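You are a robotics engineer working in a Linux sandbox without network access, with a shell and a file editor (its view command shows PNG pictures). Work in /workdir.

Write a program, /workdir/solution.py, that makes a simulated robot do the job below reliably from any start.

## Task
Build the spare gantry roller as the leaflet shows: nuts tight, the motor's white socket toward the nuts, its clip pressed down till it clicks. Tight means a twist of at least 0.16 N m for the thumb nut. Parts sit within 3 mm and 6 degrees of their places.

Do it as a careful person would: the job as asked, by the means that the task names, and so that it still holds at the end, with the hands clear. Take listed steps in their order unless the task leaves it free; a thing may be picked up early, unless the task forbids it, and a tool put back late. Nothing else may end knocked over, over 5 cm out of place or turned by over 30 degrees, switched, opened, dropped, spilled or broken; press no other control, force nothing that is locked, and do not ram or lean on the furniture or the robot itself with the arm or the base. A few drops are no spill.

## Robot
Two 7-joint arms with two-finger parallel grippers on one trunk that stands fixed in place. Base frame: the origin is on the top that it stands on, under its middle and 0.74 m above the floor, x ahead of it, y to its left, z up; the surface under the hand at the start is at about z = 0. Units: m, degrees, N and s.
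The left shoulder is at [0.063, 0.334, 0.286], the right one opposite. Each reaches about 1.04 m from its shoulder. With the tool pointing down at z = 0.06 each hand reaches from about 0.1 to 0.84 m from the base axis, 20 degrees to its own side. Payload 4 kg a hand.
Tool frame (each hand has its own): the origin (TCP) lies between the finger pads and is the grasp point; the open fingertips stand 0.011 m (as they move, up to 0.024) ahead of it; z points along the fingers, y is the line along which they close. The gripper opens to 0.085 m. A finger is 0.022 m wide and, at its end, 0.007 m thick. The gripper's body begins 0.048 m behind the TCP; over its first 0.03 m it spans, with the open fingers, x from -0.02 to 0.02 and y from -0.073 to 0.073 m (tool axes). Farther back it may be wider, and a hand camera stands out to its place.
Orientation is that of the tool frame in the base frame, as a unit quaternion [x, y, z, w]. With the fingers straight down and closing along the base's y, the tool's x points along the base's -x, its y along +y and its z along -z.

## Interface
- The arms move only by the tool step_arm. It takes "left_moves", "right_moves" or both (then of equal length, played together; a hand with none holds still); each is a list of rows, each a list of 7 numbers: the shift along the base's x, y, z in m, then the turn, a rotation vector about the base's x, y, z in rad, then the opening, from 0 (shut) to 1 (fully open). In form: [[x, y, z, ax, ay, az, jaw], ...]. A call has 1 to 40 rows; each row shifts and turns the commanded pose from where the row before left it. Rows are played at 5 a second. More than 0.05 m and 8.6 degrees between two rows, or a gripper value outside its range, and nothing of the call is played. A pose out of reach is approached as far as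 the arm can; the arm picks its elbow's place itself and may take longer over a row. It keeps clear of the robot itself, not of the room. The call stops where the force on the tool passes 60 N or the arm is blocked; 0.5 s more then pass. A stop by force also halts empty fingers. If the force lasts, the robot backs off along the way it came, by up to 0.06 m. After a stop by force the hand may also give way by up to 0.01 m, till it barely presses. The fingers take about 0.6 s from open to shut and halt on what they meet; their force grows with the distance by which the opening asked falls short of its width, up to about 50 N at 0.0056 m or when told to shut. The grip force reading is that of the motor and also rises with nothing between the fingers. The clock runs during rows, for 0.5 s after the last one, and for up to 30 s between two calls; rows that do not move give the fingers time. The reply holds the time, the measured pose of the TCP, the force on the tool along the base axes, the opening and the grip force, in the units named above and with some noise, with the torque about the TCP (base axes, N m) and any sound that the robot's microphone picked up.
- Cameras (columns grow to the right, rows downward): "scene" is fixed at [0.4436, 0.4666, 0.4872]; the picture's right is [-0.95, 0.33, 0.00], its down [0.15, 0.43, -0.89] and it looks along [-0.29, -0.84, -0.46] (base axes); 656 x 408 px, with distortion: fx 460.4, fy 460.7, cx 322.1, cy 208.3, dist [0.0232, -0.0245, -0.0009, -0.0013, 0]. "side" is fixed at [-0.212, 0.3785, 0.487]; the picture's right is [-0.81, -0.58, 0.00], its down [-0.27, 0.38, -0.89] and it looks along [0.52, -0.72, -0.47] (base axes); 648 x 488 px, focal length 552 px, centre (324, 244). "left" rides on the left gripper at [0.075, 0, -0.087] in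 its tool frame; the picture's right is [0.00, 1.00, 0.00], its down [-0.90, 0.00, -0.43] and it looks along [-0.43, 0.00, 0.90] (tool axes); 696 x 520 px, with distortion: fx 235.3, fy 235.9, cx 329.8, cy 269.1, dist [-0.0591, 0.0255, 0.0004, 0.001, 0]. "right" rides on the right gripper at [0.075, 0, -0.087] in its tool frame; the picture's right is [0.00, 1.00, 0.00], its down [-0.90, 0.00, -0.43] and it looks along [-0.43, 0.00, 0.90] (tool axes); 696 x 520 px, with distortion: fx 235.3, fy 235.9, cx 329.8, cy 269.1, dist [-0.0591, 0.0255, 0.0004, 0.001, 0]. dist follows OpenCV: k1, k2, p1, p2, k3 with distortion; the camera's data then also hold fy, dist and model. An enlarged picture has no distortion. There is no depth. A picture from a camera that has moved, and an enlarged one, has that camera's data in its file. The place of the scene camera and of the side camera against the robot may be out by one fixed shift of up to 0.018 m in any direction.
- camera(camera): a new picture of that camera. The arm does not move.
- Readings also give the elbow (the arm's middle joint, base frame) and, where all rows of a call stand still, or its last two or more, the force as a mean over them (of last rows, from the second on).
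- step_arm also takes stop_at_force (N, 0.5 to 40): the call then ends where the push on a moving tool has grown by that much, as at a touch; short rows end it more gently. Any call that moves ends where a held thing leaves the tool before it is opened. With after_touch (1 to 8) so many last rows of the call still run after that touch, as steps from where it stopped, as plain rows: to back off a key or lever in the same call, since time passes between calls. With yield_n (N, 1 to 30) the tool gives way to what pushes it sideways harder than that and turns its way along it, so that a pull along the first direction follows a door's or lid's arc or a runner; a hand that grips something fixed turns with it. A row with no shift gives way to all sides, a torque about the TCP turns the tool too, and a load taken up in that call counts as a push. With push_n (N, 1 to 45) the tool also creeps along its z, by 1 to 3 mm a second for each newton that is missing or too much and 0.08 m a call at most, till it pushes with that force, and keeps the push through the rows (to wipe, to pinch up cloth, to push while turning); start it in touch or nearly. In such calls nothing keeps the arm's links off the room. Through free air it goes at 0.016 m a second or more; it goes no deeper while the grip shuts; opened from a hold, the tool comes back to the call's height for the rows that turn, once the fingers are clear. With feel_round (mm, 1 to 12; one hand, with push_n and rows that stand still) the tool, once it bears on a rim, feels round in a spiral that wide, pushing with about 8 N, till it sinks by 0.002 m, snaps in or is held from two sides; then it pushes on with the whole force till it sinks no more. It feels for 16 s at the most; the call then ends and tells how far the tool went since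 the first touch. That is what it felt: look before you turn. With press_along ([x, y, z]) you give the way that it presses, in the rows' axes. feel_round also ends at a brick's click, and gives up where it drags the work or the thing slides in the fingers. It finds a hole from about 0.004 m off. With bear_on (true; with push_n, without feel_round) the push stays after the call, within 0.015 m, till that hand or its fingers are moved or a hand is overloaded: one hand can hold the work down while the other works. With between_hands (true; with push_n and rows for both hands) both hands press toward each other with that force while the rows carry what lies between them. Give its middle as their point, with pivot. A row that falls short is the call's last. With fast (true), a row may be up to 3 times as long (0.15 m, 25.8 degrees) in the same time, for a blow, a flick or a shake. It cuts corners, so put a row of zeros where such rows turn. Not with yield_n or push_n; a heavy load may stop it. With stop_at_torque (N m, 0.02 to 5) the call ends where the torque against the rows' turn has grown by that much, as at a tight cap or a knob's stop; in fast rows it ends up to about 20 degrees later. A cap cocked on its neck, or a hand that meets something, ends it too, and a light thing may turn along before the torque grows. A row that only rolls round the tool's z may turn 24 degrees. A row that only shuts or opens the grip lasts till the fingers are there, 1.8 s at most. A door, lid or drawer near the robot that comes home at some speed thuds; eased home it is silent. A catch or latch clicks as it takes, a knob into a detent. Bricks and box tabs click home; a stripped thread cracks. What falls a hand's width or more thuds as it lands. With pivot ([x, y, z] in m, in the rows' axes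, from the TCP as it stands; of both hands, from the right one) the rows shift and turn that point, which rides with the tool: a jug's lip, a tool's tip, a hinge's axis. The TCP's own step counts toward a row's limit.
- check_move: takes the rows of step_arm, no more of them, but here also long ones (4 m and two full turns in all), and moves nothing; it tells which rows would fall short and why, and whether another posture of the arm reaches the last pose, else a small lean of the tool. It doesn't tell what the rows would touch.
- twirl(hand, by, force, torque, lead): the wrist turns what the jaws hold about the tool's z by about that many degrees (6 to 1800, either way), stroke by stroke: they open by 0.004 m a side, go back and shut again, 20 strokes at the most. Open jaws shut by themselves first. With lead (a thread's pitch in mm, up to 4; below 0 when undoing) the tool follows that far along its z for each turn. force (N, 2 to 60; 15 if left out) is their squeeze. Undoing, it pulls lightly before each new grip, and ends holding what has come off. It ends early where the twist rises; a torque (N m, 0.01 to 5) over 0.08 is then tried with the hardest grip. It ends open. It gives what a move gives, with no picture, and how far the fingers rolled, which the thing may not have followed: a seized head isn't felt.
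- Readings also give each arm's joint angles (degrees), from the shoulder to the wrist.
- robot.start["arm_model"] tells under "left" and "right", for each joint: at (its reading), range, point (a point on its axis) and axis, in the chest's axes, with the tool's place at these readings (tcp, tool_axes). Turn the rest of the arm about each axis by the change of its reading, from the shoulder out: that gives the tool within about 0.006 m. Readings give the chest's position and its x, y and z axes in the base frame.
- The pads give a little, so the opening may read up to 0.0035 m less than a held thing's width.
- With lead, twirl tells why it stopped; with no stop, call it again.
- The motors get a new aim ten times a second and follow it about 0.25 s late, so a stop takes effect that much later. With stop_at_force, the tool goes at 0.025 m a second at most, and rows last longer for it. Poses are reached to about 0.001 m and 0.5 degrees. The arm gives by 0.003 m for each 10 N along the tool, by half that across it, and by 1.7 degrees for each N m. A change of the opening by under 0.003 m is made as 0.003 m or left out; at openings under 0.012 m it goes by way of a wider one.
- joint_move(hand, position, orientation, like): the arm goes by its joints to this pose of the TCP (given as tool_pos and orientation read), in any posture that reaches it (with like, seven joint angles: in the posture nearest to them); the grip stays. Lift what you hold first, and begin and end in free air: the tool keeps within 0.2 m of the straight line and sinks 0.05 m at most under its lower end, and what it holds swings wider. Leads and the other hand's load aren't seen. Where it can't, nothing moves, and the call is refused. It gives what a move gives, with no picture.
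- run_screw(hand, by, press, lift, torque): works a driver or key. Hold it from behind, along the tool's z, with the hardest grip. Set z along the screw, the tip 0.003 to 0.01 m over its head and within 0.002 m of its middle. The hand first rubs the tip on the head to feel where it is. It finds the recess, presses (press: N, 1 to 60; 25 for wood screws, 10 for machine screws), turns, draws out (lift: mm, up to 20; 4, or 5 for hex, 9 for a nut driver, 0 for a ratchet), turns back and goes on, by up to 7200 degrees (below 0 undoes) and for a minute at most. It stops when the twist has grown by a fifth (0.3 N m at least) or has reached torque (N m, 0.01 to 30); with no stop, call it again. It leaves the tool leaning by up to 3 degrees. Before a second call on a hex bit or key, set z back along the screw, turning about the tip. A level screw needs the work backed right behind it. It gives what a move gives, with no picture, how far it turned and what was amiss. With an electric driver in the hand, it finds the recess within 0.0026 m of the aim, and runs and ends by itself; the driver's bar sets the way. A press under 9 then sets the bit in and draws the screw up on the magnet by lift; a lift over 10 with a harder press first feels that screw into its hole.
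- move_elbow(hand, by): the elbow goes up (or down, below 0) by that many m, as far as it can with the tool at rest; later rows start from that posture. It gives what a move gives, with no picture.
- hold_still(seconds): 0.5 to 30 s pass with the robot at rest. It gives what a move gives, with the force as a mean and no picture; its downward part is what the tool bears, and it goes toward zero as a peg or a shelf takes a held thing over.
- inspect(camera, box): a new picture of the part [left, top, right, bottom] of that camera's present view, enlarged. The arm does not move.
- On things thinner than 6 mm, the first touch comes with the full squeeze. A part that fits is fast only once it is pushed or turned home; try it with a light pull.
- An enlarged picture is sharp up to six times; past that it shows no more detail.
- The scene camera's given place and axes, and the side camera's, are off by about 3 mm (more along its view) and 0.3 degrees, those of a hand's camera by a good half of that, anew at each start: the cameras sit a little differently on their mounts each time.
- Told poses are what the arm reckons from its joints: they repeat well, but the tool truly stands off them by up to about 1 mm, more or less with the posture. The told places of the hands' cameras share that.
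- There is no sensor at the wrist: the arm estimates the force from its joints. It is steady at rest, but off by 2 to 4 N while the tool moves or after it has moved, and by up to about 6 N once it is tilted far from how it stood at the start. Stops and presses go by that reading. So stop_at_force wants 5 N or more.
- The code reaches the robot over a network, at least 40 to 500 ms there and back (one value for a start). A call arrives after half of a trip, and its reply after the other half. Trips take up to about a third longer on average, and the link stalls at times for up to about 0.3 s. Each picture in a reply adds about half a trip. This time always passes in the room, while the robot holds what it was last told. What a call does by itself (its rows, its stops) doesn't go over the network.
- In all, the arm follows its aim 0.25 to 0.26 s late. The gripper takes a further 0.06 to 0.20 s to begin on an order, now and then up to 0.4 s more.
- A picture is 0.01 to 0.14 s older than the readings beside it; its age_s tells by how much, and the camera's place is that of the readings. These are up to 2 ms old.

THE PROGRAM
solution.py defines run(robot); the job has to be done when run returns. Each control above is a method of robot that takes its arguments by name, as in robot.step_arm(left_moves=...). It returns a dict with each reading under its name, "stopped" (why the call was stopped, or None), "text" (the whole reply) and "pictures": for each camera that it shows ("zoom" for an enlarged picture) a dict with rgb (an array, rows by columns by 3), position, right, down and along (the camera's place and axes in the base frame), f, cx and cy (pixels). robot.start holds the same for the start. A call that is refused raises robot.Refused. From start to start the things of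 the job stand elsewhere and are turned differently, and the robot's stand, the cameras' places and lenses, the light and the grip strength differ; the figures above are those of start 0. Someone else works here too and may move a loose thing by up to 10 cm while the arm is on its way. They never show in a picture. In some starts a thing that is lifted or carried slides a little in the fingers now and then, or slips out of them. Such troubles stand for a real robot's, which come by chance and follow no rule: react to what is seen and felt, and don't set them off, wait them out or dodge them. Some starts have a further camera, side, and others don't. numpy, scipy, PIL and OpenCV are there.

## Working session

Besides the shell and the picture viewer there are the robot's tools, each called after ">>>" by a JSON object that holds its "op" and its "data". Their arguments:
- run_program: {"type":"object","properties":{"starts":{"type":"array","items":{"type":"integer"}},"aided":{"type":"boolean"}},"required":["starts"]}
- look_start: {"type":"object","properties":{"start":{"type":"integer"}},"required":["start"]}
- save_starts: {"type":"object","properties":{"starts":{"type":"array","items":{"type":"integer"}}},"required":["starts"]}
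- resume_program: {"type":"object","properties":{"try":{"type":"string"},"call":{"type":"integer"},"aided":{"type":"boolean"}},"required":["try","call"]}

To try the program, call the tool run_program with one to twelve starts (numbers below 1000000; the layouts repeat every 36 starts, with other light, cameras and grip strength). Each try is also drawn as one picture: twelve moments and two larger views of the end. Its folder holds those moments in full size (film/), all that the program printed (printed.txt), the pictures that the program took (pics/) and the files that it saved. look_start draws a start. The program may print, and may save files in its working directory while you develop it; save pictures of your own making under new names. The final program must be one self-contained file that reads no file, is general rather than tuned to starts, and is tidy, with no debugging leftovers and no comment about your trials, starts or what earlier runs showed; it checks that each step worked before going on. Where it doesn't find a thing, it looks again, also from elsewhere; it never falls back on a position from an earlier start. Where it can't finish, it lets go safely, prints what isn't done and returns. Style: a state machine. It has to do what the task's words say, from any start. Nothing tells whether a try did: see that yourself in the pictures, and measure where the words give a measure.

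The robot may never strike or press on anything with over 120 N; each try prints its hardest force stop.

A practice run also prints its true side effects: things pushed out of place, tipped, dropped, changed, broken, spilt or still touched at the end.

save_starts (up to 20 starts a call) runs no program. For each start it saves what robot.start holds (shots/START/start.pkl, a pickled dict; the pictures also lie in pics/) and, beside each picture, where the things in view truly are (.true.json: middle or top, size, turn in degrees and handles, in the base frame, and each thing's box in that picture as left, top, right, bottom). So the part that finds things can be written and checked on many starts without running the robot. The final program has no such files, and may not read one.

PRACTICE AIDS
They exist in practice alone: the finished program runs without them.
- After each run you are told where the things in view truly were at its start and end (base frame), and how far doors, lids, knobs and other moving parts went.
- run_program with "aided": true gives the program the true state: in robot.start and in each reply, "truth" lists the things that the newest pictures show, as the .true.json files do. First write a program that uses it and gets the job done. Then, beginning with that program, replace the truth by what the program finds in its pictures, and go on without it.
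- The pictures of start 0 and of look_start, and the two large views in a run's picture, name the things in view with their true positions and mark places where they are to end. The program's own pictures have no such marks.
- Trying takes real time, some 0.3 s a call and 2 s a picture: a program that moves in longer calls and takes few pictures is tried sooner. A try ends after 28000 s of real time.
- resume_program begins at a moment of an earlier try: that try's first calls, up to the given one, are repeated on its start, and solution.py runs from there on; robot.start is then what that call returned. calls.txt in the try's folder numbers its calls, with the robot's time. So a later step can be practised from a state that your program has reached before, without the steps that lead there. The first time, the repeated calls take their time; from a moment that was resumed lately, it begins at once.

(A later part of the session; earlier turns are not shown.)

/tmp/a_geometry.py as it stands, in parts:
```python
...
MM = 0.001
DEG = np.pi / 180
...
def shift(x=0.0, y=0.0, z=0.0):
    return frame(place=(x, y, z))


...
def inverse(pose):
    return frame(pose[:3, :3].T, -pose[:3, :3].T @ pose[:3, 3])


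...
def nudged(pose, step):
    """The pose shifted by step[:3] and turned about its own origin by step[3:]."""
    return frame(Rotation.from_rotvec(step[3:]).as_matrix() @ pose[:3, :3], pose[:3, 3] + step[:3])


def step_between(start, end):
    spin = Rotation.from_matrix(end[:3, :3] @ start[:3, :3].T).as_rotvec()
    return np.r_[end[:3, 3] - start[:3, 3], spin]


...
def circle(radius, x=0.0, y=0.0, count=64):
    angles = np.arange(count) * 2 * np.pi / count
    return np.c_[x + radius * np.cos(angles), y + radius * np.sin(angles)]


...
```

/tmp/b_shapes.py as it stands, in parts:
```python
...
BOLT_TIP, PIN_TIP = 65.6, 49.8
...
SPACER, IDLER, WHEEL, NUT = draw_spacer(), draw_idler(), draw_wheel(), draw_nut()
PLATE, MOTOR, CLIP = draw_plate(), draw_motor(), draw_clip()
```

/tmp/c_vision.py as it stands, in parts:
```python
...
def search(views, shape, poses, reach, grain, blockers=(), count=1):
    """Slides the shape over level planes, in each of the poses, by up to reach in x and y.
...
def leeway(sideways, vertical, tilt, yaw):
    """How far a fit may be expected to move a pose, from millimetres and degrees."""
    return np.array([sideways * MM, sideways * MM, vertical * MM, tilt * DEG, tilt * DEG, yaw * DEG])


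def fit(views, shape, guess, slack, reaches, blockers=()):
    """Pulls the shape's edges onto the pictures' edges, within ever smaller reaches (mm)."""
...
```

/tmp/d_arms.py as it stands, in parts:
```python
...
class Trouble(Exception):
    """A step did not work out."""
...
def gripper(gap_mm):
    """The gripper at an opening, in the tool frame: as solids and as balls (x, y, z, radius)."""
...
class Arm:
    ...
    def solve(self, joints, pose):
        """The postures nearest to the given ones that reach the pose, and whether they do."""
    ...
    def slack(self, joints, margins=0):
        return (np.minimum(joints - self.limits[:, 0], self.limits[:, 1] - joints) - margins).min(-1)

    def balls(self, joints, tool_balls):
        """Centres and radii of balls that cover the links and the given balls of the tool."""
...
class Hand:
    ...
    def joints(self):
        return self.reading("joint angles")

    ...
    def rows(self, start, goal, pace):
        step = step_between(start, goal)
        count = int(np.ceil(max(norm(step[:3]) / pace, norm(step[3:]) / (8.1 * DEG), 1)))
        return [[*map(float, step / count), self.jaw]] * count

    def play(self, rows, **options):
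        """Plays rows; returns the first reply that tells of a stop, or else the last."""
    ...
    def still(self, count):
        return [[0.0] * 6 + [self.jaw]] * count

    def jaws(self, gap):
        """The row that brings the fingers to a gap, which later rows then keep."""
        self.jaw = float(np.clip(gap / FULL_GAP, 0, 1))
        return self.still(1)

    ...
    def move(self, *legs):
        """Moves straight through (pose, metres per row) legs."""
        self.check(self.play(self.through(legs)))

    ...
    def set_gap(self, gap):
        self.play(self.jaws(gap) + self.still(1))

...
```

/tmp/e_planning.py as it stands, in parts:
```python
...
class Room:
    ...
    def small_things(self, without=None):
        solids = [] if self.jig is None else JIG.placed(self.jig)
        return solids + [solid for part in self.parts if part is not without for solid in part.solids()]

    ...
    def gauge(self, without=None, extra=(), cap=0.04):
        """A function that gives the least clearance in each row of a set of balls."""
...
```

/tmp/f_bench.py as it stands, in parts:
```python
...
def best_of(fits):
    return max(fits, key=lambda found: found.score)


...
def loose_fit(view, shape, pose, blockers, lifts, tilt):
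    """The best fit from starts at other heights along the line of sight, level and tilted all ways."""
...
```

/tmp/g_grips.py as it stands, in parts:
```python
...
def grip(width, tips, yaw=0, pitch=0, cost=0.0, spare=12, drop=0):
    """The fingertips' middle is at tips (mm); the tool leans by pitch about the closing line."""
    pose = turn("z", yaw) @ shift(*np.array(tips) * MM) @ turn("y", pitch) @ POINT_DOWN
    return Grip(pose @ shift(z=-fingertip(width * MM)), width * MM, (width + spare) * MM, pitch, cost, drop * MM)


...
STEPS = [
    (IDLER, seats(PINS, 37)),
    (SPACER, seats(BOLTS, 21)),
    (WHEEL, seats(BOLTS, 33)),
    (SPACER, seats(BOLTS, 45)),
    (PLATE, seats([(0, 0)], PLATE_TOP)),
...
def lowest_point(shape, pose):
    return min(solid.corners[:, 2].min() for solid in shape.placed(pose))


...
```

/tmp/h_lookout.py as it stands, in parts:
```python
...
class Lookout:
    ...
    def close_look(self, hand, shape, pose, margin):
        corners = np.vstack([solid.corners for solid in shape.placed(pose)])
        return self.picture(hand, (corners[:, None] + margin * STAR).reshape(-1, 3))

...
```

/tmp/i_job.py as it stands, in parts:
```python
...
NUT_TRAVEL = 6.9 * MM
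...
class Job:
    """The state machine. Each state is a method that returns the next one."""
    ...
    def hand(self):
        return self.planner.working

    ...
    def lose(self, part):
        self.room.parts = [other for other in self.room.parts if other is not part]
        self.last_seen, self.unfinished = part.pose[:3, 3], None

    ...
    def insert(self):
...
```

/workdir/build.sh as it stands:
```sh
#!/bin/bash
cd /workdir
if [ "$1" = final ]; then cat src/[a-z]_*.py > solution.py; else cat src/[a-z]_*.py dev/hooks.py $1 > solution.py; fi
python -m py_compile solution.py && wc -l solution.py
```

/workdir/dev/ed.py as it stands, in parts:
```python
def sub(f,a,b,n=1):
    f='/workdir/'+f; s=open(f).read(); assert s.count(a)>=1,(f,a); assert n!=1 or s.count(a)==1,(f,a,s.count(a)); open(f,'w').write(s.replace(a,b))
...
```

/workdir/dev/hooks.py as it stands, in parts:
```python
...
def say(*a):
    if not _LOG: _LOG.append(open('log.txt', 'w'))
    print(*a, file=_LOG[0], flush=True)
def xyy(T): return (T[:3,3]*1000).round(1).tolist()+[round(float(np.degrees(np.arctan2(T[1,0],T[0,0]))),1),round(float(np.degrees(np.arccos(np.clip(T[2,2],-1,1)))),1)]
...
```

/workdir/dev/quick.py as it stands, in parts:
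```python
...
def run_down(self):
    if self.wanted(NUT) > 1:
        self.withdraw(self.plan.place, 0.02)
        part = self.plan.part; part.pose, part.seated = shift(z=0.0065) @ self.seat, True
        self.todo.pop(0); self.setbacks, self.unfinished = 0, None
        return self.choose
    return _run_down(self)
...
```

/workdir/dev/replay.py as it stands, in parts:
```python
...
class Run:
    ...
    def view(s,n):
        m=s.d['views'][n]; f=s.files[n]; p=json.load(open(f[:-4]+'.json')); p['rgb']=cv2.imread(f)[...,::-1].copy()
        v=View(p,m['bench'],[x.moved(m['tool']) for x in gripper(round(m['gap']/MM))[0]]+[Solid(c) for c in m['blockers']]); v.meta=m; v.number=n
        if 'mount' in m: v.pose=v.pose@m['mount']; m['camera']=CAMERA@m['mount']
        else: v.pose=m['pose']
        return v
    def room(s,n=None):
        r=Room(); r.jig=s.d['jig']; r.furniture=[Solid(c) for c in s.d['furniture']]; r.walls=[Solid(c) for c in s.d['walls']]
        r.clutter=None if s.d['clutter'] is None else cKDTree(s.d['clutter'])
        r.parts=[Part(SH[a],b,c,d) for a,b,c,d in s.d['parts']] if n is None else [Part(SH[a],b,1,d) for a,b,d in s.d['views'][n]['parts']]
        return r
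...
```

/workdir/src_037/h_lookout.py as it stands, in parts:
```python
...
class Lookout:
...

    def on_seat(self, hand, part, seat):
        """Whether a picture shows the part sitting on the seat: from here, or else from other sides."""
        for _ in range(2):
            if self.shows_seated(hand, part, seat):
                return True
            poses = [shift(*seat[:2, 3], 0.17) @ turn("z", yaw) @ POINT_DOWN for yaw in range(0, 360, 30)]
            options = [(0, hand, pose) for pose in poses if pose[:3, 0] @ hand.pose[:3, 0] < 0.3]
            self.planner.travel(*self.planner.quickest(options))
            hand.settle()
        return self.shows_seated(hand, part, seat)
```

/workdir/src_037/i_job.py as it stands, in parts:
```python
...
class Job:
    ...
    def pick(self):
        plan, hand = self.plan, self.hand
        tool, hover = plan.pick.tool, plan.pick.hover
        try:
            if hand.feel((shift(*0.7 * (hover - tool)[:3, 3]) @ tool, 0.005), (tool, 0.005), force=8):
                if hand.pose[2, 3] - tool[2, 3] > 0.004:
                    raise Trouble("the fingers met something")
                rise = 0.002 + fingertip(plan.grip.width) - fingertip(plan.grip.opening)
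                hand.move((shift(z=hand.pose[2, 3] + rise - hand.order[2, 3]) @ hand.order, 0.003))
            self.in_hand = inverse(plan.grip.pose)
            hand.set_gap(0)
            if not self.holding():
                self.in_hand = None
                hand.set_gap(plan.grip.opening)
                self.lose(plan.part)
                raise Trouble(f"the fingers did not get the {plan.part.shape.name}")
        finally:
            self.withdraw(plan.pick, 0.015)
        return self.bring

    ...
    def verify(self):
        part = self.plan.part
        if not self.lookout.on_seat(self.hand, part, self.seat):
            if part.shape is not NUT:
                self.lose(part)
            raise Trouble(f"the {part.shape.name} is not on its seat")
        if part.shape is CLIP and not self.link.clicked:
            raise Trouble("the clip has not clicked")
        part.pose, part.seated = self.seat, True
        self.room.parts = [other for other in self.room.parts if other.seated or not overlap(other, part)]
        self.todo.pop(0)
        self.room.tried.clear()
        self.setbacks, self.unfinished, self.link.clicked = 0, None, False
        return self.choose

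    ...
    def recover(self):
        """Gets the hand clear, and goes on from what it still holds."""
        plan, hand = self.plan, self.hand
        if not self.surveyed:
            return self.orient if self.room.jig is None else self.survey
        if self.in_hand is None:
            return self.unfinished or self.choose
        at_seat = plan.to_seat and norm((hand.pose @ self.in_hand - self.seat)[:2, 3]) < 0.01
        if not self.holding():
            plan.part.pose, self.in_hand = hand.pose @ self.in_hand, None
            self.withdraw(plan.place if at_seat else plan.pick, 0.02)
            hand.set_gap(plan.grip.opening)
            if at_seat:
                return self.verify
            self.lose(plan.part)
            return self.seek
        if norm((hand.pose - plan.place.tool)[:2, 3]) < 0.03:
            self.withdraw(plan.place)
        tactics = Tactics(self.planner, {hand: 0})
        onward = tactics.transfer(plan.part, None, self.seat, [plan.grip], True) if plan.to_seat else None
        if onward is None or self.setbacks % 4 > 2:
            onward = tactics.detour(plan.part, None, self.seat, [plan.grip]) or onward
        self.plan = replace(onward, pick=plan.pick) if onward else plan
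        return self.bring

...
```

View /workdir/view/a.png

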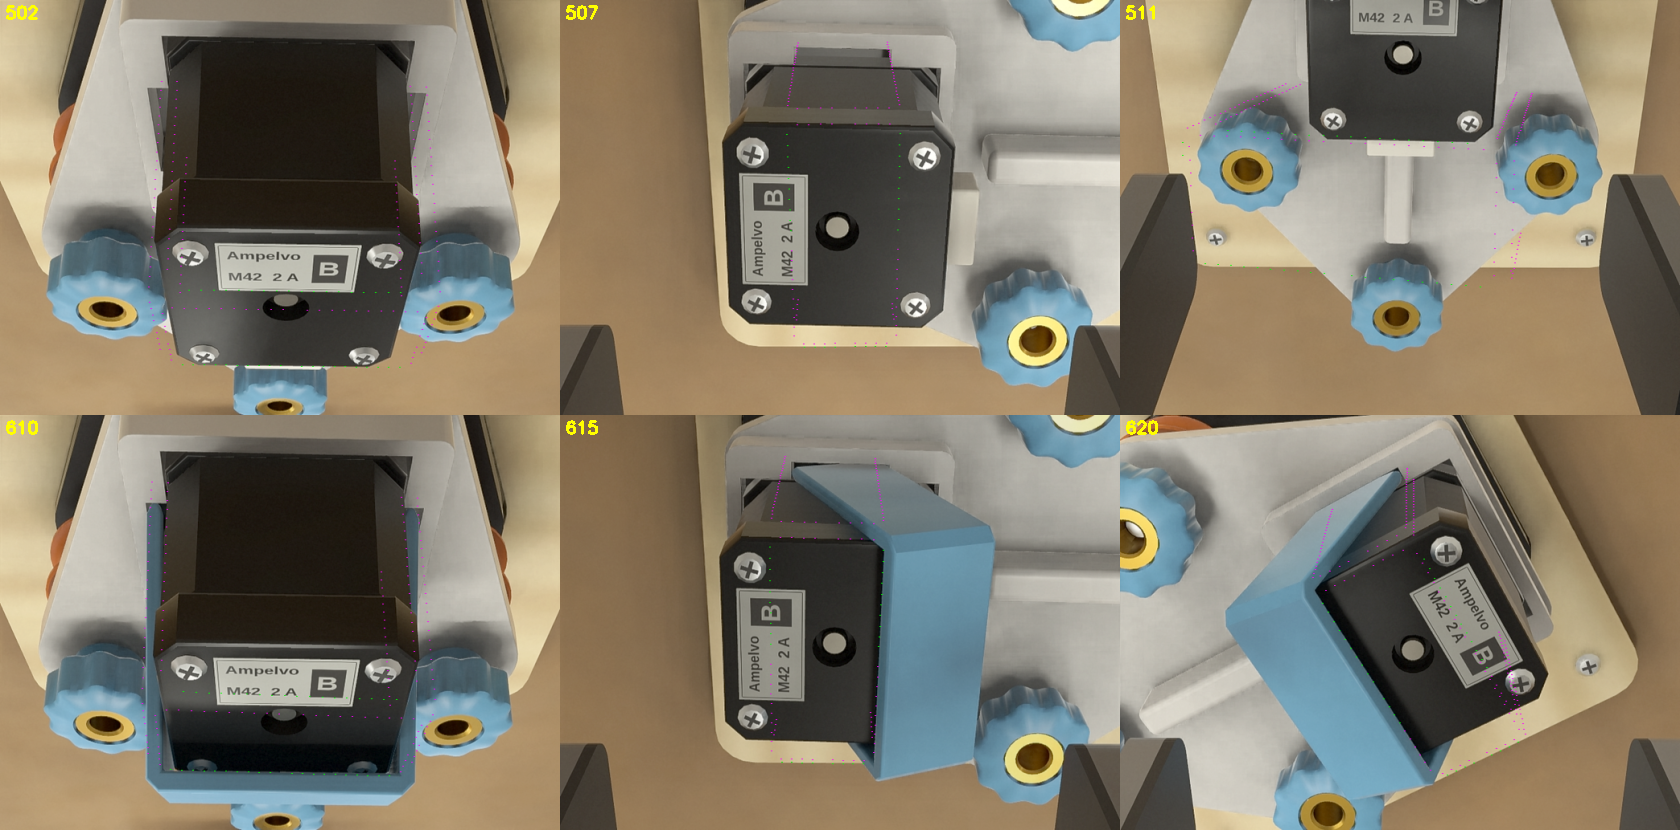

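```bash
cd /workdir && grep -n "^def fit" -A62 src/c_vision.py; grep -n "^def search" -A8 src/c_vision.py; grep -n "def nudged" -A8 src/a_geometry.py; grep -n "def leeway" -A5 src/*.py; grep -n "BOLT_TIP\b.*=" src/b_shapes.py; cat dev/ed.py; sed -n '1,140p' src/e_planning.py
```

```text
200:def fit(views, shape, guess, slack, reaches, blockers=()):
201-    """Pulls the shape's edges onto the pictures' edges, within ever smaller reaches (mm)."""
202-    pose, matches, seen = guess, [], 0.0
203-    for reach in np.array(reaches) * MM:
204-        matches, seen = [], 0.0
205-        for view in views:
206-            points, tangents, weights = shape.edges(pose, view.eye)
207-            world = carry(pose, points)
208-            keep = view.inside(view.project(world), 4)
209-            keep &= ~hidden(world, view.eye, [*view.blockers, *blockers], -0.3 * MM)
210-            if keep.sum() >= 8:
211-                seen = max(seen, weights[keep].sum() / weights.sum())
212-                matches.append((view, points[keep], weights[keep],
213-                                *view.match(world[keep], tangents[keep] @ pose[:3, :3].T, reach)))
214-        for _ in range(3):
215-            stiffness = np.diag(slack ** -2.0)
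216-            pull = stiffness @ step_between(pose, guess)
217-            for view, points, weights, places, across, trust in matches:
218-                world = carry(pose, points)
219-                pixels = view.project(world)
220-                size = view.pixel_size(pose[:3, 3])
221-                gaps = ((places - pixels) * across).sum(1) * size
222-                slopes = ((view.project(world + 1e-5 * np.eye(3)[:, None]) - pixels) * across).sum(2).T * size / 1e-5
223-                slopes = np.c_[slopes, np.cross(world - pose[:3, 3], slopes)]
224-                spread = max(reach / 3, size / 2)
225-                firmness = weights * trust / (spread ** 2 + gaps ** 2) * min(1, 60 / len(points))
226-                stiffness += slopes.T @ (slopes * firmness[:, None])
227-                pull += slopes.T @ (firmness * gaps)
228-            pose = nudged(pose, np.linalg.solve(stiffness, pull))
229-    if not matches:
230-        return Fit(guess)
231-    shown, expected, colours = 0.0, 0.0, []
232-    for view, points, weights, places, across, trust in matches:
233-        size = view.pixel_size(pose[:3, 3])
234-        gaps = ((places - view.project(carry(pose, points))) * across).sum(1) * size
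235-        shown += (weights * trust * np.exp(-0.5 * (gaps / np.hypot(0.25 * MM, 0.6 * size)) ** 2)).sum()
236-        expected += weights.sum()
237-        spots, wanted = shape.colours(pose, view.eye, [*view.blockers, *blockers])
238-        pixels = view.project(carry(pose, spots))
239-        keep = view.inside(pixels)
240-        if keep.any():
241-            colours += list(view.colours_at(pixels[keep], 0.5 * MM / size)[np.arange(keep.sum()), wanted[keep]])
242-    return Fit(pose, shown / expected, np.mean(colours) if colours else 0.5, seen)
133:def search(views, shape, poses, reach, grain, blockers=(), count=1):
134-    """Slides the shape over level planes, in each of the poses, by up to reach in x and y.
135-
136-    Returns the best few (score, pose) pairs that lie apart from each other.
137-    """
138-    middle = poses[0][:3, 3]
139-    body = np.vstack([solid.corners for solid in shape.solids])
140-    height = np.percentile(carry(poses[0], shape.rims[:, :3])[:, 2], 75)
141-    spans = np.ceil(np.broadcast_to(reach, 2) / grain).astype(int)
59:def nudged(pose, step):
60-    """The pose shifted by step[:3] and turned about its own origin by step[3:]."""
61-    return frame(Rotation.from_rotvec(step[3:]).as_matrix() @ pose[:3, :3], pose[:3, 3] + step[:3])
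62-
63-
64-def step_between(start, end):
65-    spin = Rotation.from_matrix(end[:3, :3] @ start[:3, :3].T).as_rotvec()
66-    return np.r_[end[:3, 3] - start[:3, 3], spin]
67-
src/c_vision.py:195:def leeway(sideways, vertical, tilt, yaw):
src/c_vision.py-196-    """How far a fit may be expected to move a pose, from millimetres and degrees."""
src/c_vision.py-197-    return np.array([sideways * MM, sideways * MM, vertical * MM, tilt * DEG, tilt * DEG, yaw * DEG])
src/c_vision.py-198-
src/c_vision.py-199-
src/c_vision.py-200-def fit(views, shape, guess, slack, reaches, blockers=()):
112:BOLT_TIP, PIN_TIP = 65.6, 49.8
def sub(f,a,b,n=1):
    f='/workdir/'+f; s=open(f).read(); assert s.count(a)>=1,(f,a); assert n!=1 or s.count(a)==1,(f,a,s.count(a)); open(f,'w').write(s.replace(a,b))
def between(f,a,b,new):
    f='/workdir/'+f; s=open(f).read(); assert s.count(a)==1,(f,a,s.count(a)); i=s.index(a); j=s.index(b,i+1) if b else len(s); open(f,'w').write(s[:i]+new+s[j:])
A,B,C,D,E,F,G,H,I=['src/'+n+'.py' for n in 'a_geometry b_shapes c_vision d_arms e_planning f_bench g_grips h_lookout i_job'.split()]


# ---------------------------------------------------------------- the room and the ways through it

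MAST = [prism(circle(51, count=24), 0, 42), prism(circle(47, count=12), 42, 88), box(-112, 73, -28, 28, 85, 115),
        Solid(np.vstack([raised(rectangle(-10, 28, -16, 16), 110), raised(rectangle(-230, -180, -16, 16), 900)]) * MM)]
SHOULDER = Solid(np.vstack([raised(circle(radius, count=12), z)
                            for radius, z in ((58, 235), (64, 241), (64, 332), (58, 338))]) * MM)
ARM_BASES = [solid.moved(shift(0.06, y)) for y in (0.33, -0.33)
             for solid in (prism(circle(47, count=12), 0, 235), SHOULDER, box(-58, -30, -25, 25, 0, 100))]
NEXT_WORKPLACE = box(170, 600, 560, 1300, 0, 300)
STEEPEST = 52    # degrees that the tool may lean from upright
SWEEP = 125      # degrees that it may roll to either side while it turns a nut


@dataclass(eq=False)
class Part:
    shape: Shape
    pose: np.ndarray
    score: float = 1.0
    seated: bool = False

    def solids(self):
        return self.shape.placed(self.pose)


class Room:
    """What the arms must keep clear of."""

    def __init__(self):
        self.jig = None
        self.furniture, self.walls, self.parts = [], [], []
        self.ghosts = []    # sightings that came to nothing
        self.tried = []     # poses of the tool that have not led on with the present part
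        self.clutter = None

    def tall_things(self):
        return MAST + ARM_BASES + self.furniture

    def seated_things(self):
        return [solid for part in self.parts if part.seated for solid in part.solids()]

    def small_things(self, without=None):
        solids = [] if self.jig is None else JIG.placed(self.jig)
        return solids + [solid for part in self.parts if part is not without for solid in part.solids()]

    def on_jig(self, pose):
        return norm((pose - self.jig)[:2, 3]) < 0.09

    def trim_clutter(self, part):
        """The map errs on the safe side; where a part is seen to lie, the ground is no higher than its foot."""
        if self.clutter is not None:
            points, foot = self.clutter.data, min(solid.corners[:, 2].min() for solid in part.solids())
            points = points[(norm((points - part.pose[:3, 3])[:, :2]) > 0.035) | (points[:, 2] < foot - 0.003)]
            self.clutter = cKDTree(points) if len(points) else None

    def gauge(self, without=None, extra=(), cap=0.04):
        """A function that gives the least clearance in each row of a set of balls."""
        tall, small = self.tall_things() + self.walls + list(extra), self.small_things(without)
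        wobbly = [solid for part in self.parts if part.shape is MOTOR and not part.seated and part is not without
                  for solid in part.solids()[:3]]   # it stands on its pulley, and gets a wider berth

        def clearance(centres, radii):
            points, sizes = centres.reshape(-1, 3), np.broadcast_to(radii, centres.shape[:-1]).ravel()
            free = distance_to(tall, points, cap + radii.max()) - sizes - np.where(sizes > 0, 0.003, 0.001)
            low = np.flatnonzero(points[:, 2] - sizes < 0.125 + cap)
            if len(low):
                reach = cap + sizes[low].max()
                near = distance_to(small, points[low], reach)
                if self.clutter is not None:
                    near = np.minimum(near, self.clutter.query(points[low], distance_upper_bound=reach)[0] - 0.002)
                berth = distance_to(wobbly, points[low], 2 * reach + 0.002) - sizes[low] - 0.002
                free[low] = np.min([free[low], near - sizes[low], berth / 2], axis=0)
            return np.minimum(free, cap).reshape(centres.shape[:-1]).min(-1)

        return clearance


@dataclass
class Reach:
    """A way to bring the tool to a pose: by the joints to the hover, then straight on."""
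    tool: np.ndarray
    hover: np.ndarray
    joints: np.ndarray
    cost: float


def travel_time(start, end):
    return abs(np.asarray(end) - start).max(-1) / 20 + abs(np.asarray(end) - start).sum(-1) / 200


def outline_balls(shape, pose):
    points = np.vstack([shape.rims[::3, :3], *(solid.corners[::2] for solid in shape.solids)])
    return raised(carry(pose, points), 0)


class Planner:
    """Chooses postures and routes, and keeps the idle arm out of the way. Costs are in seconds."""

    def __init__(self, room, hands):
        self.room, self.hands = room, hands
        self.dice = np.random.default_rng(0)
        self.working = hands[1]

    def other(self, hand):
        return next(other for other in self.hands if other is not hand)

    def change_cost(self, hand):
        return 6 * (hand is not self.working) + 10 * (not hand.calibrated)

    def hand_cost(self, clearance, tool, hover, balls):
        """The cost of the tool's straight way from the hover; infinite where it would touch."""
        way = hover[:3, 3] - tool[:3, 3]
        centres = carry(tool, balls[:, :3])
        if (centres[:, 2] - balls[:, 3] * 1.1).min() < 0.5 * MM:
            return np.inf
        free = clearance(centres + np.array([0, 0.15, 0.35, 0.65, 1])[:, None, None] * way, balls[:, 3]).min()
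        return np.inf if free < 0.7 * MM else 6 * max(0.0, 1 - free / 0.012) + 25 * max(0.0, 1 - free / 0.004) ** 2

    def reach(self, hand, clearance, tool, hover, cost=0.0):
        """The arm's best posture for a straight way between hover and tool, or None."""
        arm = hand.arm
        low, swivel = arm.postures(tool)
        if not len(low):
            return None
        high, reached = arm.solve(low, hover)
        slack = np.minimum(arm.slack(low), arm.slack(high))
        free = clearance(*arm.balls(np.vstack([low, high]), WRIST_BALLS[3:7])).reshape(2, -1).min(0)
        costs = swivel / 25 + np.maximum(0, 14 - slack) ** 2 / 12 + 12 * (1 - free / 0.04) ** 2
        costs[~reached | (slack < 1.5) | (free < 0.002)] = np.inf
        best = (costs + 0.3 * travel_time(hand.joints, high)).argmin()
        return Reach(tool, hover, high[best], cost + costs[best]) if np.isfinite(costs[best]) else None

    def quickest(self, options, rise=0.0, tries=12):
        """Of (cost, hand, tool) options, the best hand and reach; the tool comes down by rise from a free place."""
        clearance, balls, found = self.room.gauge(), gripper(85)[1], []
        for cost, hand, tool in sorted(options, key=lambda option: option[0]):
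            hover = shift(z=rise) @ tool
            if clearance(carry(hover, balls[None, :, :3]), balls[:, 3])[0] > 0.02:
                reach = self.reach(hand, clearance, tool, hover, cost + self.dice.uniform(0, 1))
```

```bash
cd /workdir && cat runs/0[23][0-9]_start*/log.txt | grep TROUBLE | sed 's/[0-9.]\+//g' | cut -c1-110 | sort | uniq -c | sort -rn | head -30; cat dev/hooks.py | head -120
```

```text
     48 TROUBLE in choose : no way to take a spacer
     32 TROUBLE in seek : no nut is to be seen
     27 TROUBLE in seek : a idler is not to be seen
     25 TROUBLE in run_down : the nut does not come down
     22 TROUBLE in approach : the idler is not where it was
     16 TROUBLE in bring : no clear route for the right arm
     14 TROUBLE in pick : the right arm was stopped: stopped in row  (right hand): the held thing left the tool; the c
     13 TROUBLE in seek : no motor is to be seen
     12 TROUBLE in seek : a nut is not to be seen
     12 TROUBLE in approach : no arm can get there
     11 TROUBLE in bring : the right arm was stopped: stopped (right hand): the held thing left the tool; the commande
     11 TROUBLE in approach : no clear route for the right arm
     10 TROUBLE in seek : a clip is not to be seen
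     10 TROUBLE in pick : the fingers did not get the idler
      9 TROUBLE in choose : no way to take the spacer
      9 TROUBLE in choose : no way to take a motor
      9 TROUBLE in approach : the spacer is not where it was
      7 TROUBLE in pick : the fingers did not get the spacer
      7 TROUBLE in approach : the motor is not where it was
      6 TROUBLE in choose : no way to take the motor
      5 TROUBLE in approach : the nut is not where it was
      4 TROUBLE in choose : no way to take the plate
      4 TROUBLE in choose : no way to take the nut
      4 TROUBLE in choose : no way to take a idler
      3 TROUBLE in seek : a motor is not to be seen
      3 TROUBLE in pick : the left arm was stopped: stopped in row  (left hand): the held thing left the tool; the com
      3 TROUBLE in pick : the fingers did not get the wheel
      3 TROUBLE in insert : the clip does not stand in its slots
      2 TROUBLE in seek : no wheel is to be seen
      2 TROUBLE in seek : a spacer is not to be seen


# DEV HOOKS
import pickle as _pk, time as _tm, traceback as _tb
np.set_printoptions(precision=4, suppress=True, linewidth=200)
_LOG = []; _T0 = _tm.time()
def say(*a):
    if not _LOG: _LOG.append(open('log.txt', 'w'))
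    print(*a, file=_LOG[0], flush=True)
def xyy(T): return (T[:3,3]*1000).round(1).tolist()+[round(float(np.degrees(np.arctan2(T[1,0],T[0,0]))),1),round(float(np.degrees(np.arccos(np.clip(T[2,2],-1,1)))),1)]
_N = [0, None]
_call = Link.call
def call(self, control, **k):
    cpu = _tm.process_time() - (_N[1] or _tm.process_time())
    try: r = _call(self, control, **k)
    except Trouble as e:
        say('REFUSED', e, k.get('position'), np.round(k.get('like', 0))); _N[1] = _tm.process_time(); raise
    _N[0] += 1; R = self.readings
    h = k.get('hand') or k.get('camera') or ('left' if 'left_moves' in k else 'right' if 'right_moves' in k else None)
    line = '#%d t%.1f r%.0f cpu%.1f %s %s' % (_N[0], R['time_s'], _tm.time() - _T0, cpu, control, h or '')
    if control not in ('camera', 'inspect', 'hold_still'):
        rows = k.get(h + '_moves')
        line += ' ' + str({a: b for a, b in k.items() if a not in ('hand', 'position', 'orientation', 'like', h + '_moves')} or '')
        if rows: line += ' %drows d%s jaw%.1f' % (len(rows), (np.array(rows)[:, :3].sum(0) * 1000).round(1), rows[-1][6] * 85.3)
        line += ' -> %s F%s gap%.1f gf%.0f q%s' % ((np.array(R[h + '_tool_pos']) * 1000).round(1), R[h + '_force'], R[h + '_finger_gap'] * 1000, R[h + '_grasp_force'], np.round(R[h + '_joint angles']).astype(int))
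        if 'like' in k: line += ' off%.0f' % abs(np.array(k['like']) - R[h + '_joint angles']).max()
    extra = [l for l in r['text'].split('\n') if l.strip() and not l.startswith(('time_s', 'left_', 'right_', 'chest', 'stopped')) and (control == 'twirl' or 'joints allow' not in l)]
    if control not in ('camera', 'inspect'): line += ' | ' + ' / '.join(extra) if extra else ''
    if control == 'step_arm' and (r.get('stopped') or 23 < rows[-1][6] * 85.3 < 26 or 27 < R[h + '_finger_gap'] * 1e3 < 29): line += ' T%s' % R[h + '_wrist_torque']
    if r.get('stopped'): line += ' STOP:' + (str(r['stopped'])[:19] + ' touch' if 'as much as was asked' in r['stopped'] and control == 'step_arm' else str(r['stopped']))
    say(line); _N[1] = _tm.process_time()
    return r
Link.call = call
_V = {}
_pic = Hand.picture
def picture(self, window=None, blockers=()):
    v = _pic(self, window, blockers); v.number = _N[0]
    _V[v.number] = dict(hand=self.name, camera=self.camera, pose=v.pose, bench=v.bench, tool=self.pose, gap=self.gap, blockers=[b.corners for b in blockers],
                        joints=self.joints, zoom=window is not None, parts=[(p.shape.name, p.pose, p.seated) for p in _JOB[0].room.parts], jig=_JOB[0].room.jig)
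    return v
Hand.picture = picture
_FITS = []
_fit = fit
def fit(views, shape, guess, slack, reaches, blockers=()):
    f = _fit(views, shape, guess, slack, reaches, blockers)
    _FITS.append(([getattr(v, 'number', 0) for v in views], shape.name, guess, f.pose, f.support, f.colour, f.seen))
    return f
_JOB = []
_init = Job.__init__
def init(self, robot):
    _JOB.append(self); _init(self, robot)
Job.__init__ = init
_CHECKPOINTS = ('choose', 'aim', 'tighten', 'press', 'seek', 'recover')
def _named():
    d = {('shape', x.name): x for x in (JIG, BOARD, BASE, LEAFLET, *STOCK)}
    d.update({('grip', sh.name, i): g for sh in GRIPS for i, g in enumerate(GRIPS[sh])})
    d.update({('class', k): v for k, v in globals().items() if isinstance(v, type) and v.__module__ == Job.__module__})
    return d
def _save(job, state):
    import io, zlib
    ids = {id(v): k for k, v in _named().items()}; ids[id(job.link.robot)] = ('robot',)
    ids.update({id(h.first_view.rgb): ('none',) for h in job.hands}); ids.update({id(h.first_view.tones): ('dict',) for h in job.hands})
    if 'pictures' in job.link.readings: ids[id(job.link.readings['pictures'])] = ('dict',)
    class P(_pk.Pickler):
        def persistent_id(self, o): return ids.get(id(o))
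        def reducer_override(self, o):
            if type(o).__name__ == 'method': return (str, (o.__name__,))
            return NotImplemented
    b = io.BytesIO()
    try: P(b).dump((job, state, _N[0]))
    except Exception as e: say('no checkpoint', e); return
    open('cp_%d_%s.z' % (_N[0], state), 'wb').write(zlib.compress(b.getvalue()))
def _load(blob, robot):
    import io, zlib
    named = _named()
    class U(_pk.Unpickler):
        def persistent_load(self, k): return {'robot': robot, 'none': None, 'dict': {}}[k[0]] if len(k) == 1 else named[k]
    job, state, n = U(io.BytesIO(zlib.decompress(blob))).load()
    _JOB.append(job); _N[0] = n
    job.room.__dict__.setdefault('tried', [])
    for h in job.hands: h.first_view.tones = {}
    job.link.readings.update(robot.start)
    if isinstance(getattr(job, 'unfinished', None), str): job.unfinished = getattr(job, job.unfinished)
    return job, state
_U = [1e3, 1e3, 1e3, 57.3, 57.3, 57.3]
def _d(a, b): return (step_between(a, b) * _U).round(1)
def _f(f): return 'sup%.2f col%.2f seen%.2f' % (f.support, f.colour, f.seen)
def _wrap(cls, name):
    f = getattr(cls, name)
    def g(self, *a, **k):
        if cls is Job:
            say('==', name)
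            if name in _CHECKPOINTS: _save(self, name)
        before = a[1].pose if name == 'locate' else None
        try: r = f(self, *a, **k)
        except Trouble as e:
            if cls is Job: say('TROUBLE in', name, ':', e)
            raise
        if name == 'calibrate': say('mount', _d(np.eye(4), inverse(CAMERA) @ a[0].camera), 'jig', xyy(self.room.jig))
        if name in ('choose', 'recover') and self.plan and r in (self.approach, self.bring):
            p = self.plan; say('plan', p.part.shape.name, xyy(p.part.pose), p.hand.name, 'pitch', p.grip.pitch, 'cost %.1f pick %.1f place %.1f' % (p.cost, p.pick.cost, p.place.cost), p.pick.joints.round(), p.place.joints.round(), '' if p.to_seat else 'ASIDE %s' % xyy(p.place.tool @ inverse(p.grip.pose)))
        if name == 'locate': say('locate', a[1].shape.name, xyy(r.pose), _d(before, r.pose), _f(r))
        if name == 'in_fingers': say('held', a[1].name, _d(a[2], r.pose), _f(r))
 
        if name == 'jig_from': say('seat', _d(self.room.jig, r), 'sup%.2f seen%.2f' % (_FITS[-1][4], _FITS[-1][6]))
        if name == 'shows_seated':
            b = _FITS[-1]; say('on_seat', a[1].shape.name, r, _d(a[2], b[3]), np.round(b[4:], 2))
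        if name in ('run_down', 'tighten', 'start_nut'): say('turned %.0f real %.0f' % (self.turned, _tm.time() - _T0), xyy(self.hand.order))
        if name == 'insert': say('inserted', _d(self.goal @ inverse(self.in_hand), self.hand.pose), 'entry %.1f' % (self.entry() * 1e3))
        if name in ('survey', 'seek'):
            say('parts', '; '.join('%s %d,%d,%d/%d %.2f' % (p.shape.name, *xyy(p.pose)[:3], xyy(p.pose)[4], p.score) for p in self.room.parts if not p.seated))
        return r
    g.__name__ = name
    setattr(cls, name, g)
for _n in 'orient survey seek choose approach drag pick bring aim insert start_nut run_down tighten revisit release press verify recover finish give_up'.split():
    if hasattr(Job, _n): _wrap(Job, _n)
for _n in 'calibrate locate in_fingers jig_from shows_seated'.split(): _wrap(Lookout, _n)
_run = run
def run(robot):
    try: _run(robot)
```

```bash
cd /workdir && python - <<'X'
import glob,re
for f in sorted(glob.glob('runs/0[123][0-9]_start*/log.txt')):
    L=open(f).read().split('\n'); plan=''; state=''
    for i,l in enumerate(L):
        if l.startswith('plan '): plan=l
        if l.startswith('== '): state=l[3:]
        if l.startswith('#') and 'left the tool' in l:
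            m=re.search(r'-> \[([^\]]*)\]',l); s=[x for x in L[max(0,i-60):i] if x.startswith('seat')]
            print(f[5:17],state,plan.split()[1] if plan else '',re.search(r't[\d.]+',l).group(0),l.split()[4],m.group(1), re.search(r'\[[^\]]*\]',plan).group(0) if plan else '')
X
```

```text
026_start19/ bring spacer t163.6 joint_move  241.6 -186.4  113.3 [253.9, -126.8, 4.4, 0.6, 0.1]
026_start19/ bring spacer t535.4 joint_move 144.6 -64.  127.4 [180.1, 3.2, 8.0, -25.4, 90.2]
026_start19/ pick spacer t562.2 step_arm 370.2  -6.1  89.2 [369.8, -7.8, 4.4, -0.1, 0.1]
026_start19/ pick clip t1099.4 step_arm 207.2 -37.4 107.8 [170.4, -0.2, 9.6, 135.0, 90.0]
027_start26/ bring spacer t285.9 joint_move 370. 115. 118. [386.6, 198.9, 4.6, -0.1, 0.1]
027_start6/l pick idler t132.8 step_arm 399.1 248.9  96.3 [398.1, 247.0, 6.2, -0.5, 0.1]
028_start17/ bring spacer t136.9 joint_move 269.3 205.  112.7 [181.7, 140.5, 4.6, 0.2, 0.0]
028_start31/ pick plate t420.6 step_arm  224.1 -559.3  131.8 [219.7, -552.7, 22.4, -131.7, 14.5]
028_start33/ pick spacer t161.2 step_arm 297.4 181.9 111.5 [297.3, 182.4, 4.8, 0.6, 0.0]
028_start5/l pick spacer t338.2 step_arm 459.6 228.5 115.  [458.9, 227.5, 4.7, 0.0, 0.0]
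030_start50/ bring spacer t826.6 joint_move 321.3 -68.1 123.8 [351.5, 138.8, 8.0, 0.0, 90.0]
031_start109 bring motor t833.3 joint_move  157.5 -156.4  138.3 [110.4, -142.3, 28.5, 172.4, 0.1]
031_start86/ bring idler t89.2 joint_move 257.5  33.6 110.9 [106.8, 120.1, 6.4, -0.5, 0.1]
032_start111 pick wheel t349.3 step_arm  285.3 -111.2  114.7 [285.1, -112.4, 30.8, 176.4, 90.1]
032_start128 bring spacer t676.8 joint_move 342.3 162.2  95.7 [370.3, -10.5, 5.0, 75.0, 0.0]
034_start179 bring idler t117.8 joint_move   22.9 -164.8  160.  [-32.0, -147.4, 6.1, -0.2, 0.1]
034_start179 pick clip t1030.4 step_arm 385.1 -13.5 115.6 [421.4, -50.5, 9.9, 106.1, 90.0]
035_start171 pick spacer t163.7 step_arm 270.3  28.9 115.4 [270.1, 29.4, 4.5, 1.3, 0.1]
035_start171 pick spacer t409.7 step_arm 284.6 156.  114.7 [272.8, 163.4, 8.1, -30.4, 90.1]
035_start173 bring clip t978.4 joint_move  140.  -153.5  154.1 [86.0, -142.8, 9.9, 22.7, 89.7]
036_start147 pick wheel t222.2 step_arm 310.2 229.1 115.  [309.3, 228.3, 6.5, 2.0, 0.2]
036_start147 pick nut t736.5 step_arm  419.6 -149.4  124.8 [420.7, -149.8, 8.9, -30.0, 0.0]
036_start150 pick plate t319.6 step_arm  370.7 -205.1  131.2 [365.7, -202.8, 19.8, -11.8, 9.3]
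036_start150 bring nut t359.7 joint_move 209.6 -11.8 127.5 [151.3, -48.8, 8.6, 32.5, 0.2]
037_start191 bring spacer t151.0 joint_move  287.7 -135.2  116.3 [280.9, -161.6, 4.4, -0.0, 0.1]
037_start191 pick spacer t180.6 step_arm 176.1 -55.4 108.5 [175.3, -57.1, 4.8, 0.1, 0.0]
037_start191 bring motor t1084.5 joint_move  388.3 -185.2  164.3 [389.2, -263.0, 28.1, 97.7, 0.2]
037_start201 pick wheel t228.0 step_arm 134.2 196.9 114.1 [134.7, 197.4, 6.5, -2.0, 0.2]
037_start201 pick motor t888.2 step_arm   82.7 -171.5  137.8 [80.8, -171.7, 27.3, -65.4, 0.2]
037_start204 pick wheel t234.0 step_arm 351.7 298.1 100.4 [351.6, 298.0, 6.7, 2.0, 0.1]
```

```bash
cd /workdir && cp -r src src_040 && cat > /tmp/t1.py <<'X'
import sys,time; sys.path.insert(0,'/workdir/dev')
from replay import *
r=Run('040_start214')
def caught(view,shape,seat,blockers):
    rises=np.arange(0.002, BOLT_TIP*MM+0.006-lowest_point(shape,seat), 0.008)
    starts=[nudged(seat,np.r_[0,0,rise,lean*DEG,0]) for rise in rises for lean in np.vstack([circle(8,count=5),circle(20,count=8)])]
    rough=best_of(fit([view],shape,start,leeway(8,5,10,8),(6,4,2.5,1.5),blockers) for start in starts)
    return loose_fit(view,shape,rough.pose,blockers,(0,),4)
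for n in (502,507,511,610,615,620):
    v=r.view(n); room=r.room(n); seat=room.jig@STEPS[-1][1][0]
    part=[p for p in room.parts if p.shape is CLIP][0]
    t=time.time(); f=caught(v,CLIP,seat,room.small_things(part))
    print(n,(step_between(seat,f.pose)*[1e3,1e3,1e3,57.3,57.3,57.3]).round(1),'%.2f %.2f %.2f score %.2f'%(f.support,f.colour,f.seen,f.score),'%.1fs'%(time.time()-t))
X
python /tmp/t1.py; grep -n "class Fit" -A16 src/c_vision.py; sed -n '133,192p' src/c_vision.py
```

```text
502 [-11.1  -3.6   0.1  -5.6 -15.3  12.8] 0.29 0.33 0.50 score 0.16 0.6s
507 [-15.3   0.9  11.4  16.9  36.2   8.7] 0.43 0.00 0.84 score 0.17 0.6s
511 [ 6.9 -4.6  8.4  8.4 16.1 -3.1] 0.47 0.00 0.41 score 0.15 0.6s
610 [  1.9  -0.4   3.7   0.  -20.6  -2.3] 0.84 0.86 0.62 score 0.77 0.7s
615 [  0.6   0.2   3.4   0.5 -20.6  -1.3] 0.84 0.99 0.83 score 0.84 0.6s
620 [  0.9  -0.2   3.6  -0.6 -20.9  -1. ] 0.81 1.00 0.78 score 0.81 0.6s
183:class Fit:
184-    pose: np.ndarray
185-    support: float = 0.0    # share of the expected edges that the pictures show
186-    colour: float = 0.0     # share of the patches that have the expected colour
187-    seen: float = 0.0       # share of the thing's edges that lie in plain view
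188-    bonus: float = 0.0
189-
190-    @property
191-    def score(self):
192-        return self.support * (0.4 + 0.6 * self.colour) * min(1.0, 0.4 + self.seen) + self.bonus
193-
194-
195-def leeway(sideways, vertical, tilt, yaw):
196-    """How far a fit may be expected to move a pose, from millimetres and degrees."""
197-    return np.array([sideways * MM, sideways * MM, vertical * MM, tilt * DEG, tilt * DEG, yaw * DEG])
198-
199-
def search(views, shape, poses, reach, grain, blockers=(), count=1):
    """Slides the shape over level planes, in each of the poses, by up to reach in x and y.

    Returns the best few (score, pose) pairs that lie apart from each other.
    """
    middle = poses[0][:3, 3]
    body = np.vstack([solid.corners for solid in shape.solids])
    height = np.percentile(carry(poses[0], shape.rims[:, :3])[:, 2], 75)
    spans = np.ceil(np.broadcast_to(reach, 2) / grain).astype(int)
    rim = int((1.3 * norm(body).max() + max(norm(pose[:2, 3] - middle[:2]) for pose in poses)) / grain) + 2
    xs, ys = (centre + np.arange(-span - rim, span + rim + 1) * grain for centre, span in zip(middle, spans))
    rows, columns = 2 * spans + 1
    scores = np.zeros((len(poses), rows, columns), np.float32)
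    for view in views:
        layers = view.chart(xs, ys, height, [*view.blockers, *blockers])
        if layers is None:
            continue

        def cells(points):
            flat = view.eye + (points - view.eye) * ((height - view.eye[2]) / (points[:, 2:] - view.eye[2]))
            return (flat[:, :2] - middle[:2]) / grain + rim

        for pose, score in zip(poses, scores):
            points, tangents, weights = shape.edges(pose, view.eye)
            thin = slice(None, None, max(1, len(points) // 90))
            points, tangents, weights = carry(pose, points[thin]), tangents[thin] @ pose[:3, :3].T, weights[thin]
            places = cells(points)
            along = cells(points + 1e-4 * tangents) - places
            angles = 2 * np.arctan2(along[:, 1], along[:, 0])
            spots, colours = shape.colours(pose, view.eye)
            weights = 0.65 * weights / max(weights.sum(), 1)
            terms = [*zip(itertools.repeat(0), places, weights * np.cos(angles)),
                     *zip(itertools.repeat(1), places, weights * np.sin(angles)),
                     *zip(2 + colours, cells(carry(pose, spots)), itertools.repeat(0.35 / max(len(spots), 1)))]
            for layer, (row, column), weight in terms:
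                row, column = int(round(row)), int(round(column))
                if 0 <= row <= 2 * rim and 0 <= column <= 2 * rim:
                    score += np.float32(weight) * layers[layer, row:row + rows, column:column + columns]
    best, which = scores.max(0) / len(views), scores.argmax(0)
    apart = int(0.5 * norm(body).max() / grain) + 1
    found = []
    for _ in range(count):
        row, column = np.unravel_index(best.argmax(), best.shape)
        offset = (np.array([row, column]) - spans) * grain
        found.append((float(best[row, column]), shift(*offset) @ poses[which[row, column]]))
        best[max(row - apart, 0):row + apart + 1, max(column - apart, 0):column + apart + 1] = -1
    return found


@dataclass
class Fit:
    pose: np.ndarray
    support: float = 0.0    # share of the expected edges that the pictures show
    colour: float = 0.0     # share of the patches that have the expected colour
    seen: float = 0.0       # share of the thing's edges that lie in plain view
    bonus: float = 0.0

    @property
    def score(self):
        return self.support * (0.4 + 0.6 * self.colour) * min(1.0, 0.4 + self.seen) + self.bonus
```

```bash
cd /workdir && python - <<'X'
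import sys; sys.path.insert(0,'dev')
from ed import *
sub(H,'''    def on_seat(self, hand, part, seat):''','''    def caught(self, hand, part, seat):
        """The pose of a part that has caught on its way down to the seat and leans there, or None."""
        view, blockers = self.close_look(hand, part.shape, seat, 0.025), self.room.small_things(part)
        rises = np.arange(0.002, BOLT_TIP * MM + 0.006 - lowest_point(part.shape, seat), 0.008)
        leans = np.vstack([circle(8, count=5), circle(20, count=8)]) * DEG
        rough = best_of(fit([view], part.shape, nudged(seat, np.r_[0, 0, rise, lean, 0]), leeway(8, 5, 10, 8),
                            (6, 4, 2.5, 1.5), blockers) for rise in rises for lean in leans)
        found = loose_fit(view, part.shape, rough.pose, blockers, (0,), 4)
        return found.pose if found.score > 0.55 else None

    def on_seat(self, hand, part, seat):''')
sub(I,'''            if part.shape is not NUT:
                self.lose(part)
            raise''','''            if part.shape is not NUT:
                askew = self.lookout.caught(self.hand, part, self.seat)
                if askew is None:
                    self.lose(part)
                else:
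                    part.pose, self.unfinished = askew, None
            raise''')
sub(I,'''        self.setbacks, self.unfinished, self.link.clicked = 0, None, False
''','''        self.setbacks, self.unfinished = 0, None
''')
sub(I,'''            self.in_hand = inverse(plan.grip.pose)
            hand.set_gap(0)''','''            self.in_hand, self.link.clicked = inverse(plan.grip.pose), False
            hand.set_gap(0)''')
sub(I,'''            if at_seat:
                return self.verify
''','''            if at_seat:
                plan.part.pose = shift(z=NUT_TRAVEL * (plan.part.shape is NUT)) @ self.seat
                return self.verify
''')
X
grep -n "clicked" src/*.py
cat > dev/drops3.py <<'X'
# practice only: lets the big parts fall over the jig
import os as _os, collections as _co
_R = np.random.default_rng(int(_tm.time() * 1000) % 100000 + _os.getpid())
_COUNT = _co.Counter(); _TIMES = {MOTOR: 1, CLIP: 3, PLATE: 3}
_bring = Job.bring
def bring(self):
    shape = self.plan.part.shape
    if _COUNT[shape] >= _TIMES.get(shape, 0) or not self.plan.to_seat: return _bring(self)
    _COUNT[shape] += 1; hand = self.hand; self.setbacks = 0; self.room.tried.clear()
    _bring(self)
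    a = _R.uniform(0, 2 * np.pi); d = np.array([np.cos(a), np.sin(a) * 1.3, 0])
    goal = nudged(hand.order, np.r_[d * _R.uniform(0.0, 0.08) + (0, 0, 0.015), _R.normal(size=3) * (.12, .12, .5)])
    q, ok = hand.arm.solve(hand.joints[None], shift(*-0.02 * d) @ goal)
    if self.room.gauge(self.plan.part)(*hand.arm.balls(q, gripper(70)[1]))[0] < 0.012 or hand.arm.slack(q)[0] < 3: goal, d = hand.order, 0 * d
    hand.move((goal, 0.02))
    hand.jaws(hand.gap + 0.008)
    hand.play(hand.rows(hand.order, shift(*-0.02 * d) @ hand.order, 0.01) + hand.still(2))
    hand.set_gap(0)
    say('DROP', shape.name, xyy(hand.pose @ self.in_hand), 'seat', xyy(self.seat))
    raise Trouble("dropped on purpose")
Job.bring = bring
PATIENCE = 6
X
./build.sh dev/drops3.py
```

```text
src/d_arms.py:155:        self.clicked = False    # whether a catch has been heard to take
src/d_arms.py:163:        self.clicked |= bool(re.search("heard:.*(snap|click)", reply["text"]))
src/i_job.py:207:            self.in_hand, self.link.clicked = inverse(plan.grip.pose), False
src/i_job.py:364:                if not self.link.clicked and hand.pose[2, 3] - reach.tool[2, 3] < 0.007:
src/i_job.py:381:        if part.shape is CLIP and not self.link.clicked:
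src/i_job.py:382:            raise Trouble("the clip has not clicked")
src/i_job.py:421:        print("The clip has clicked; the gantry roller is built.")
2585 solution.py
```

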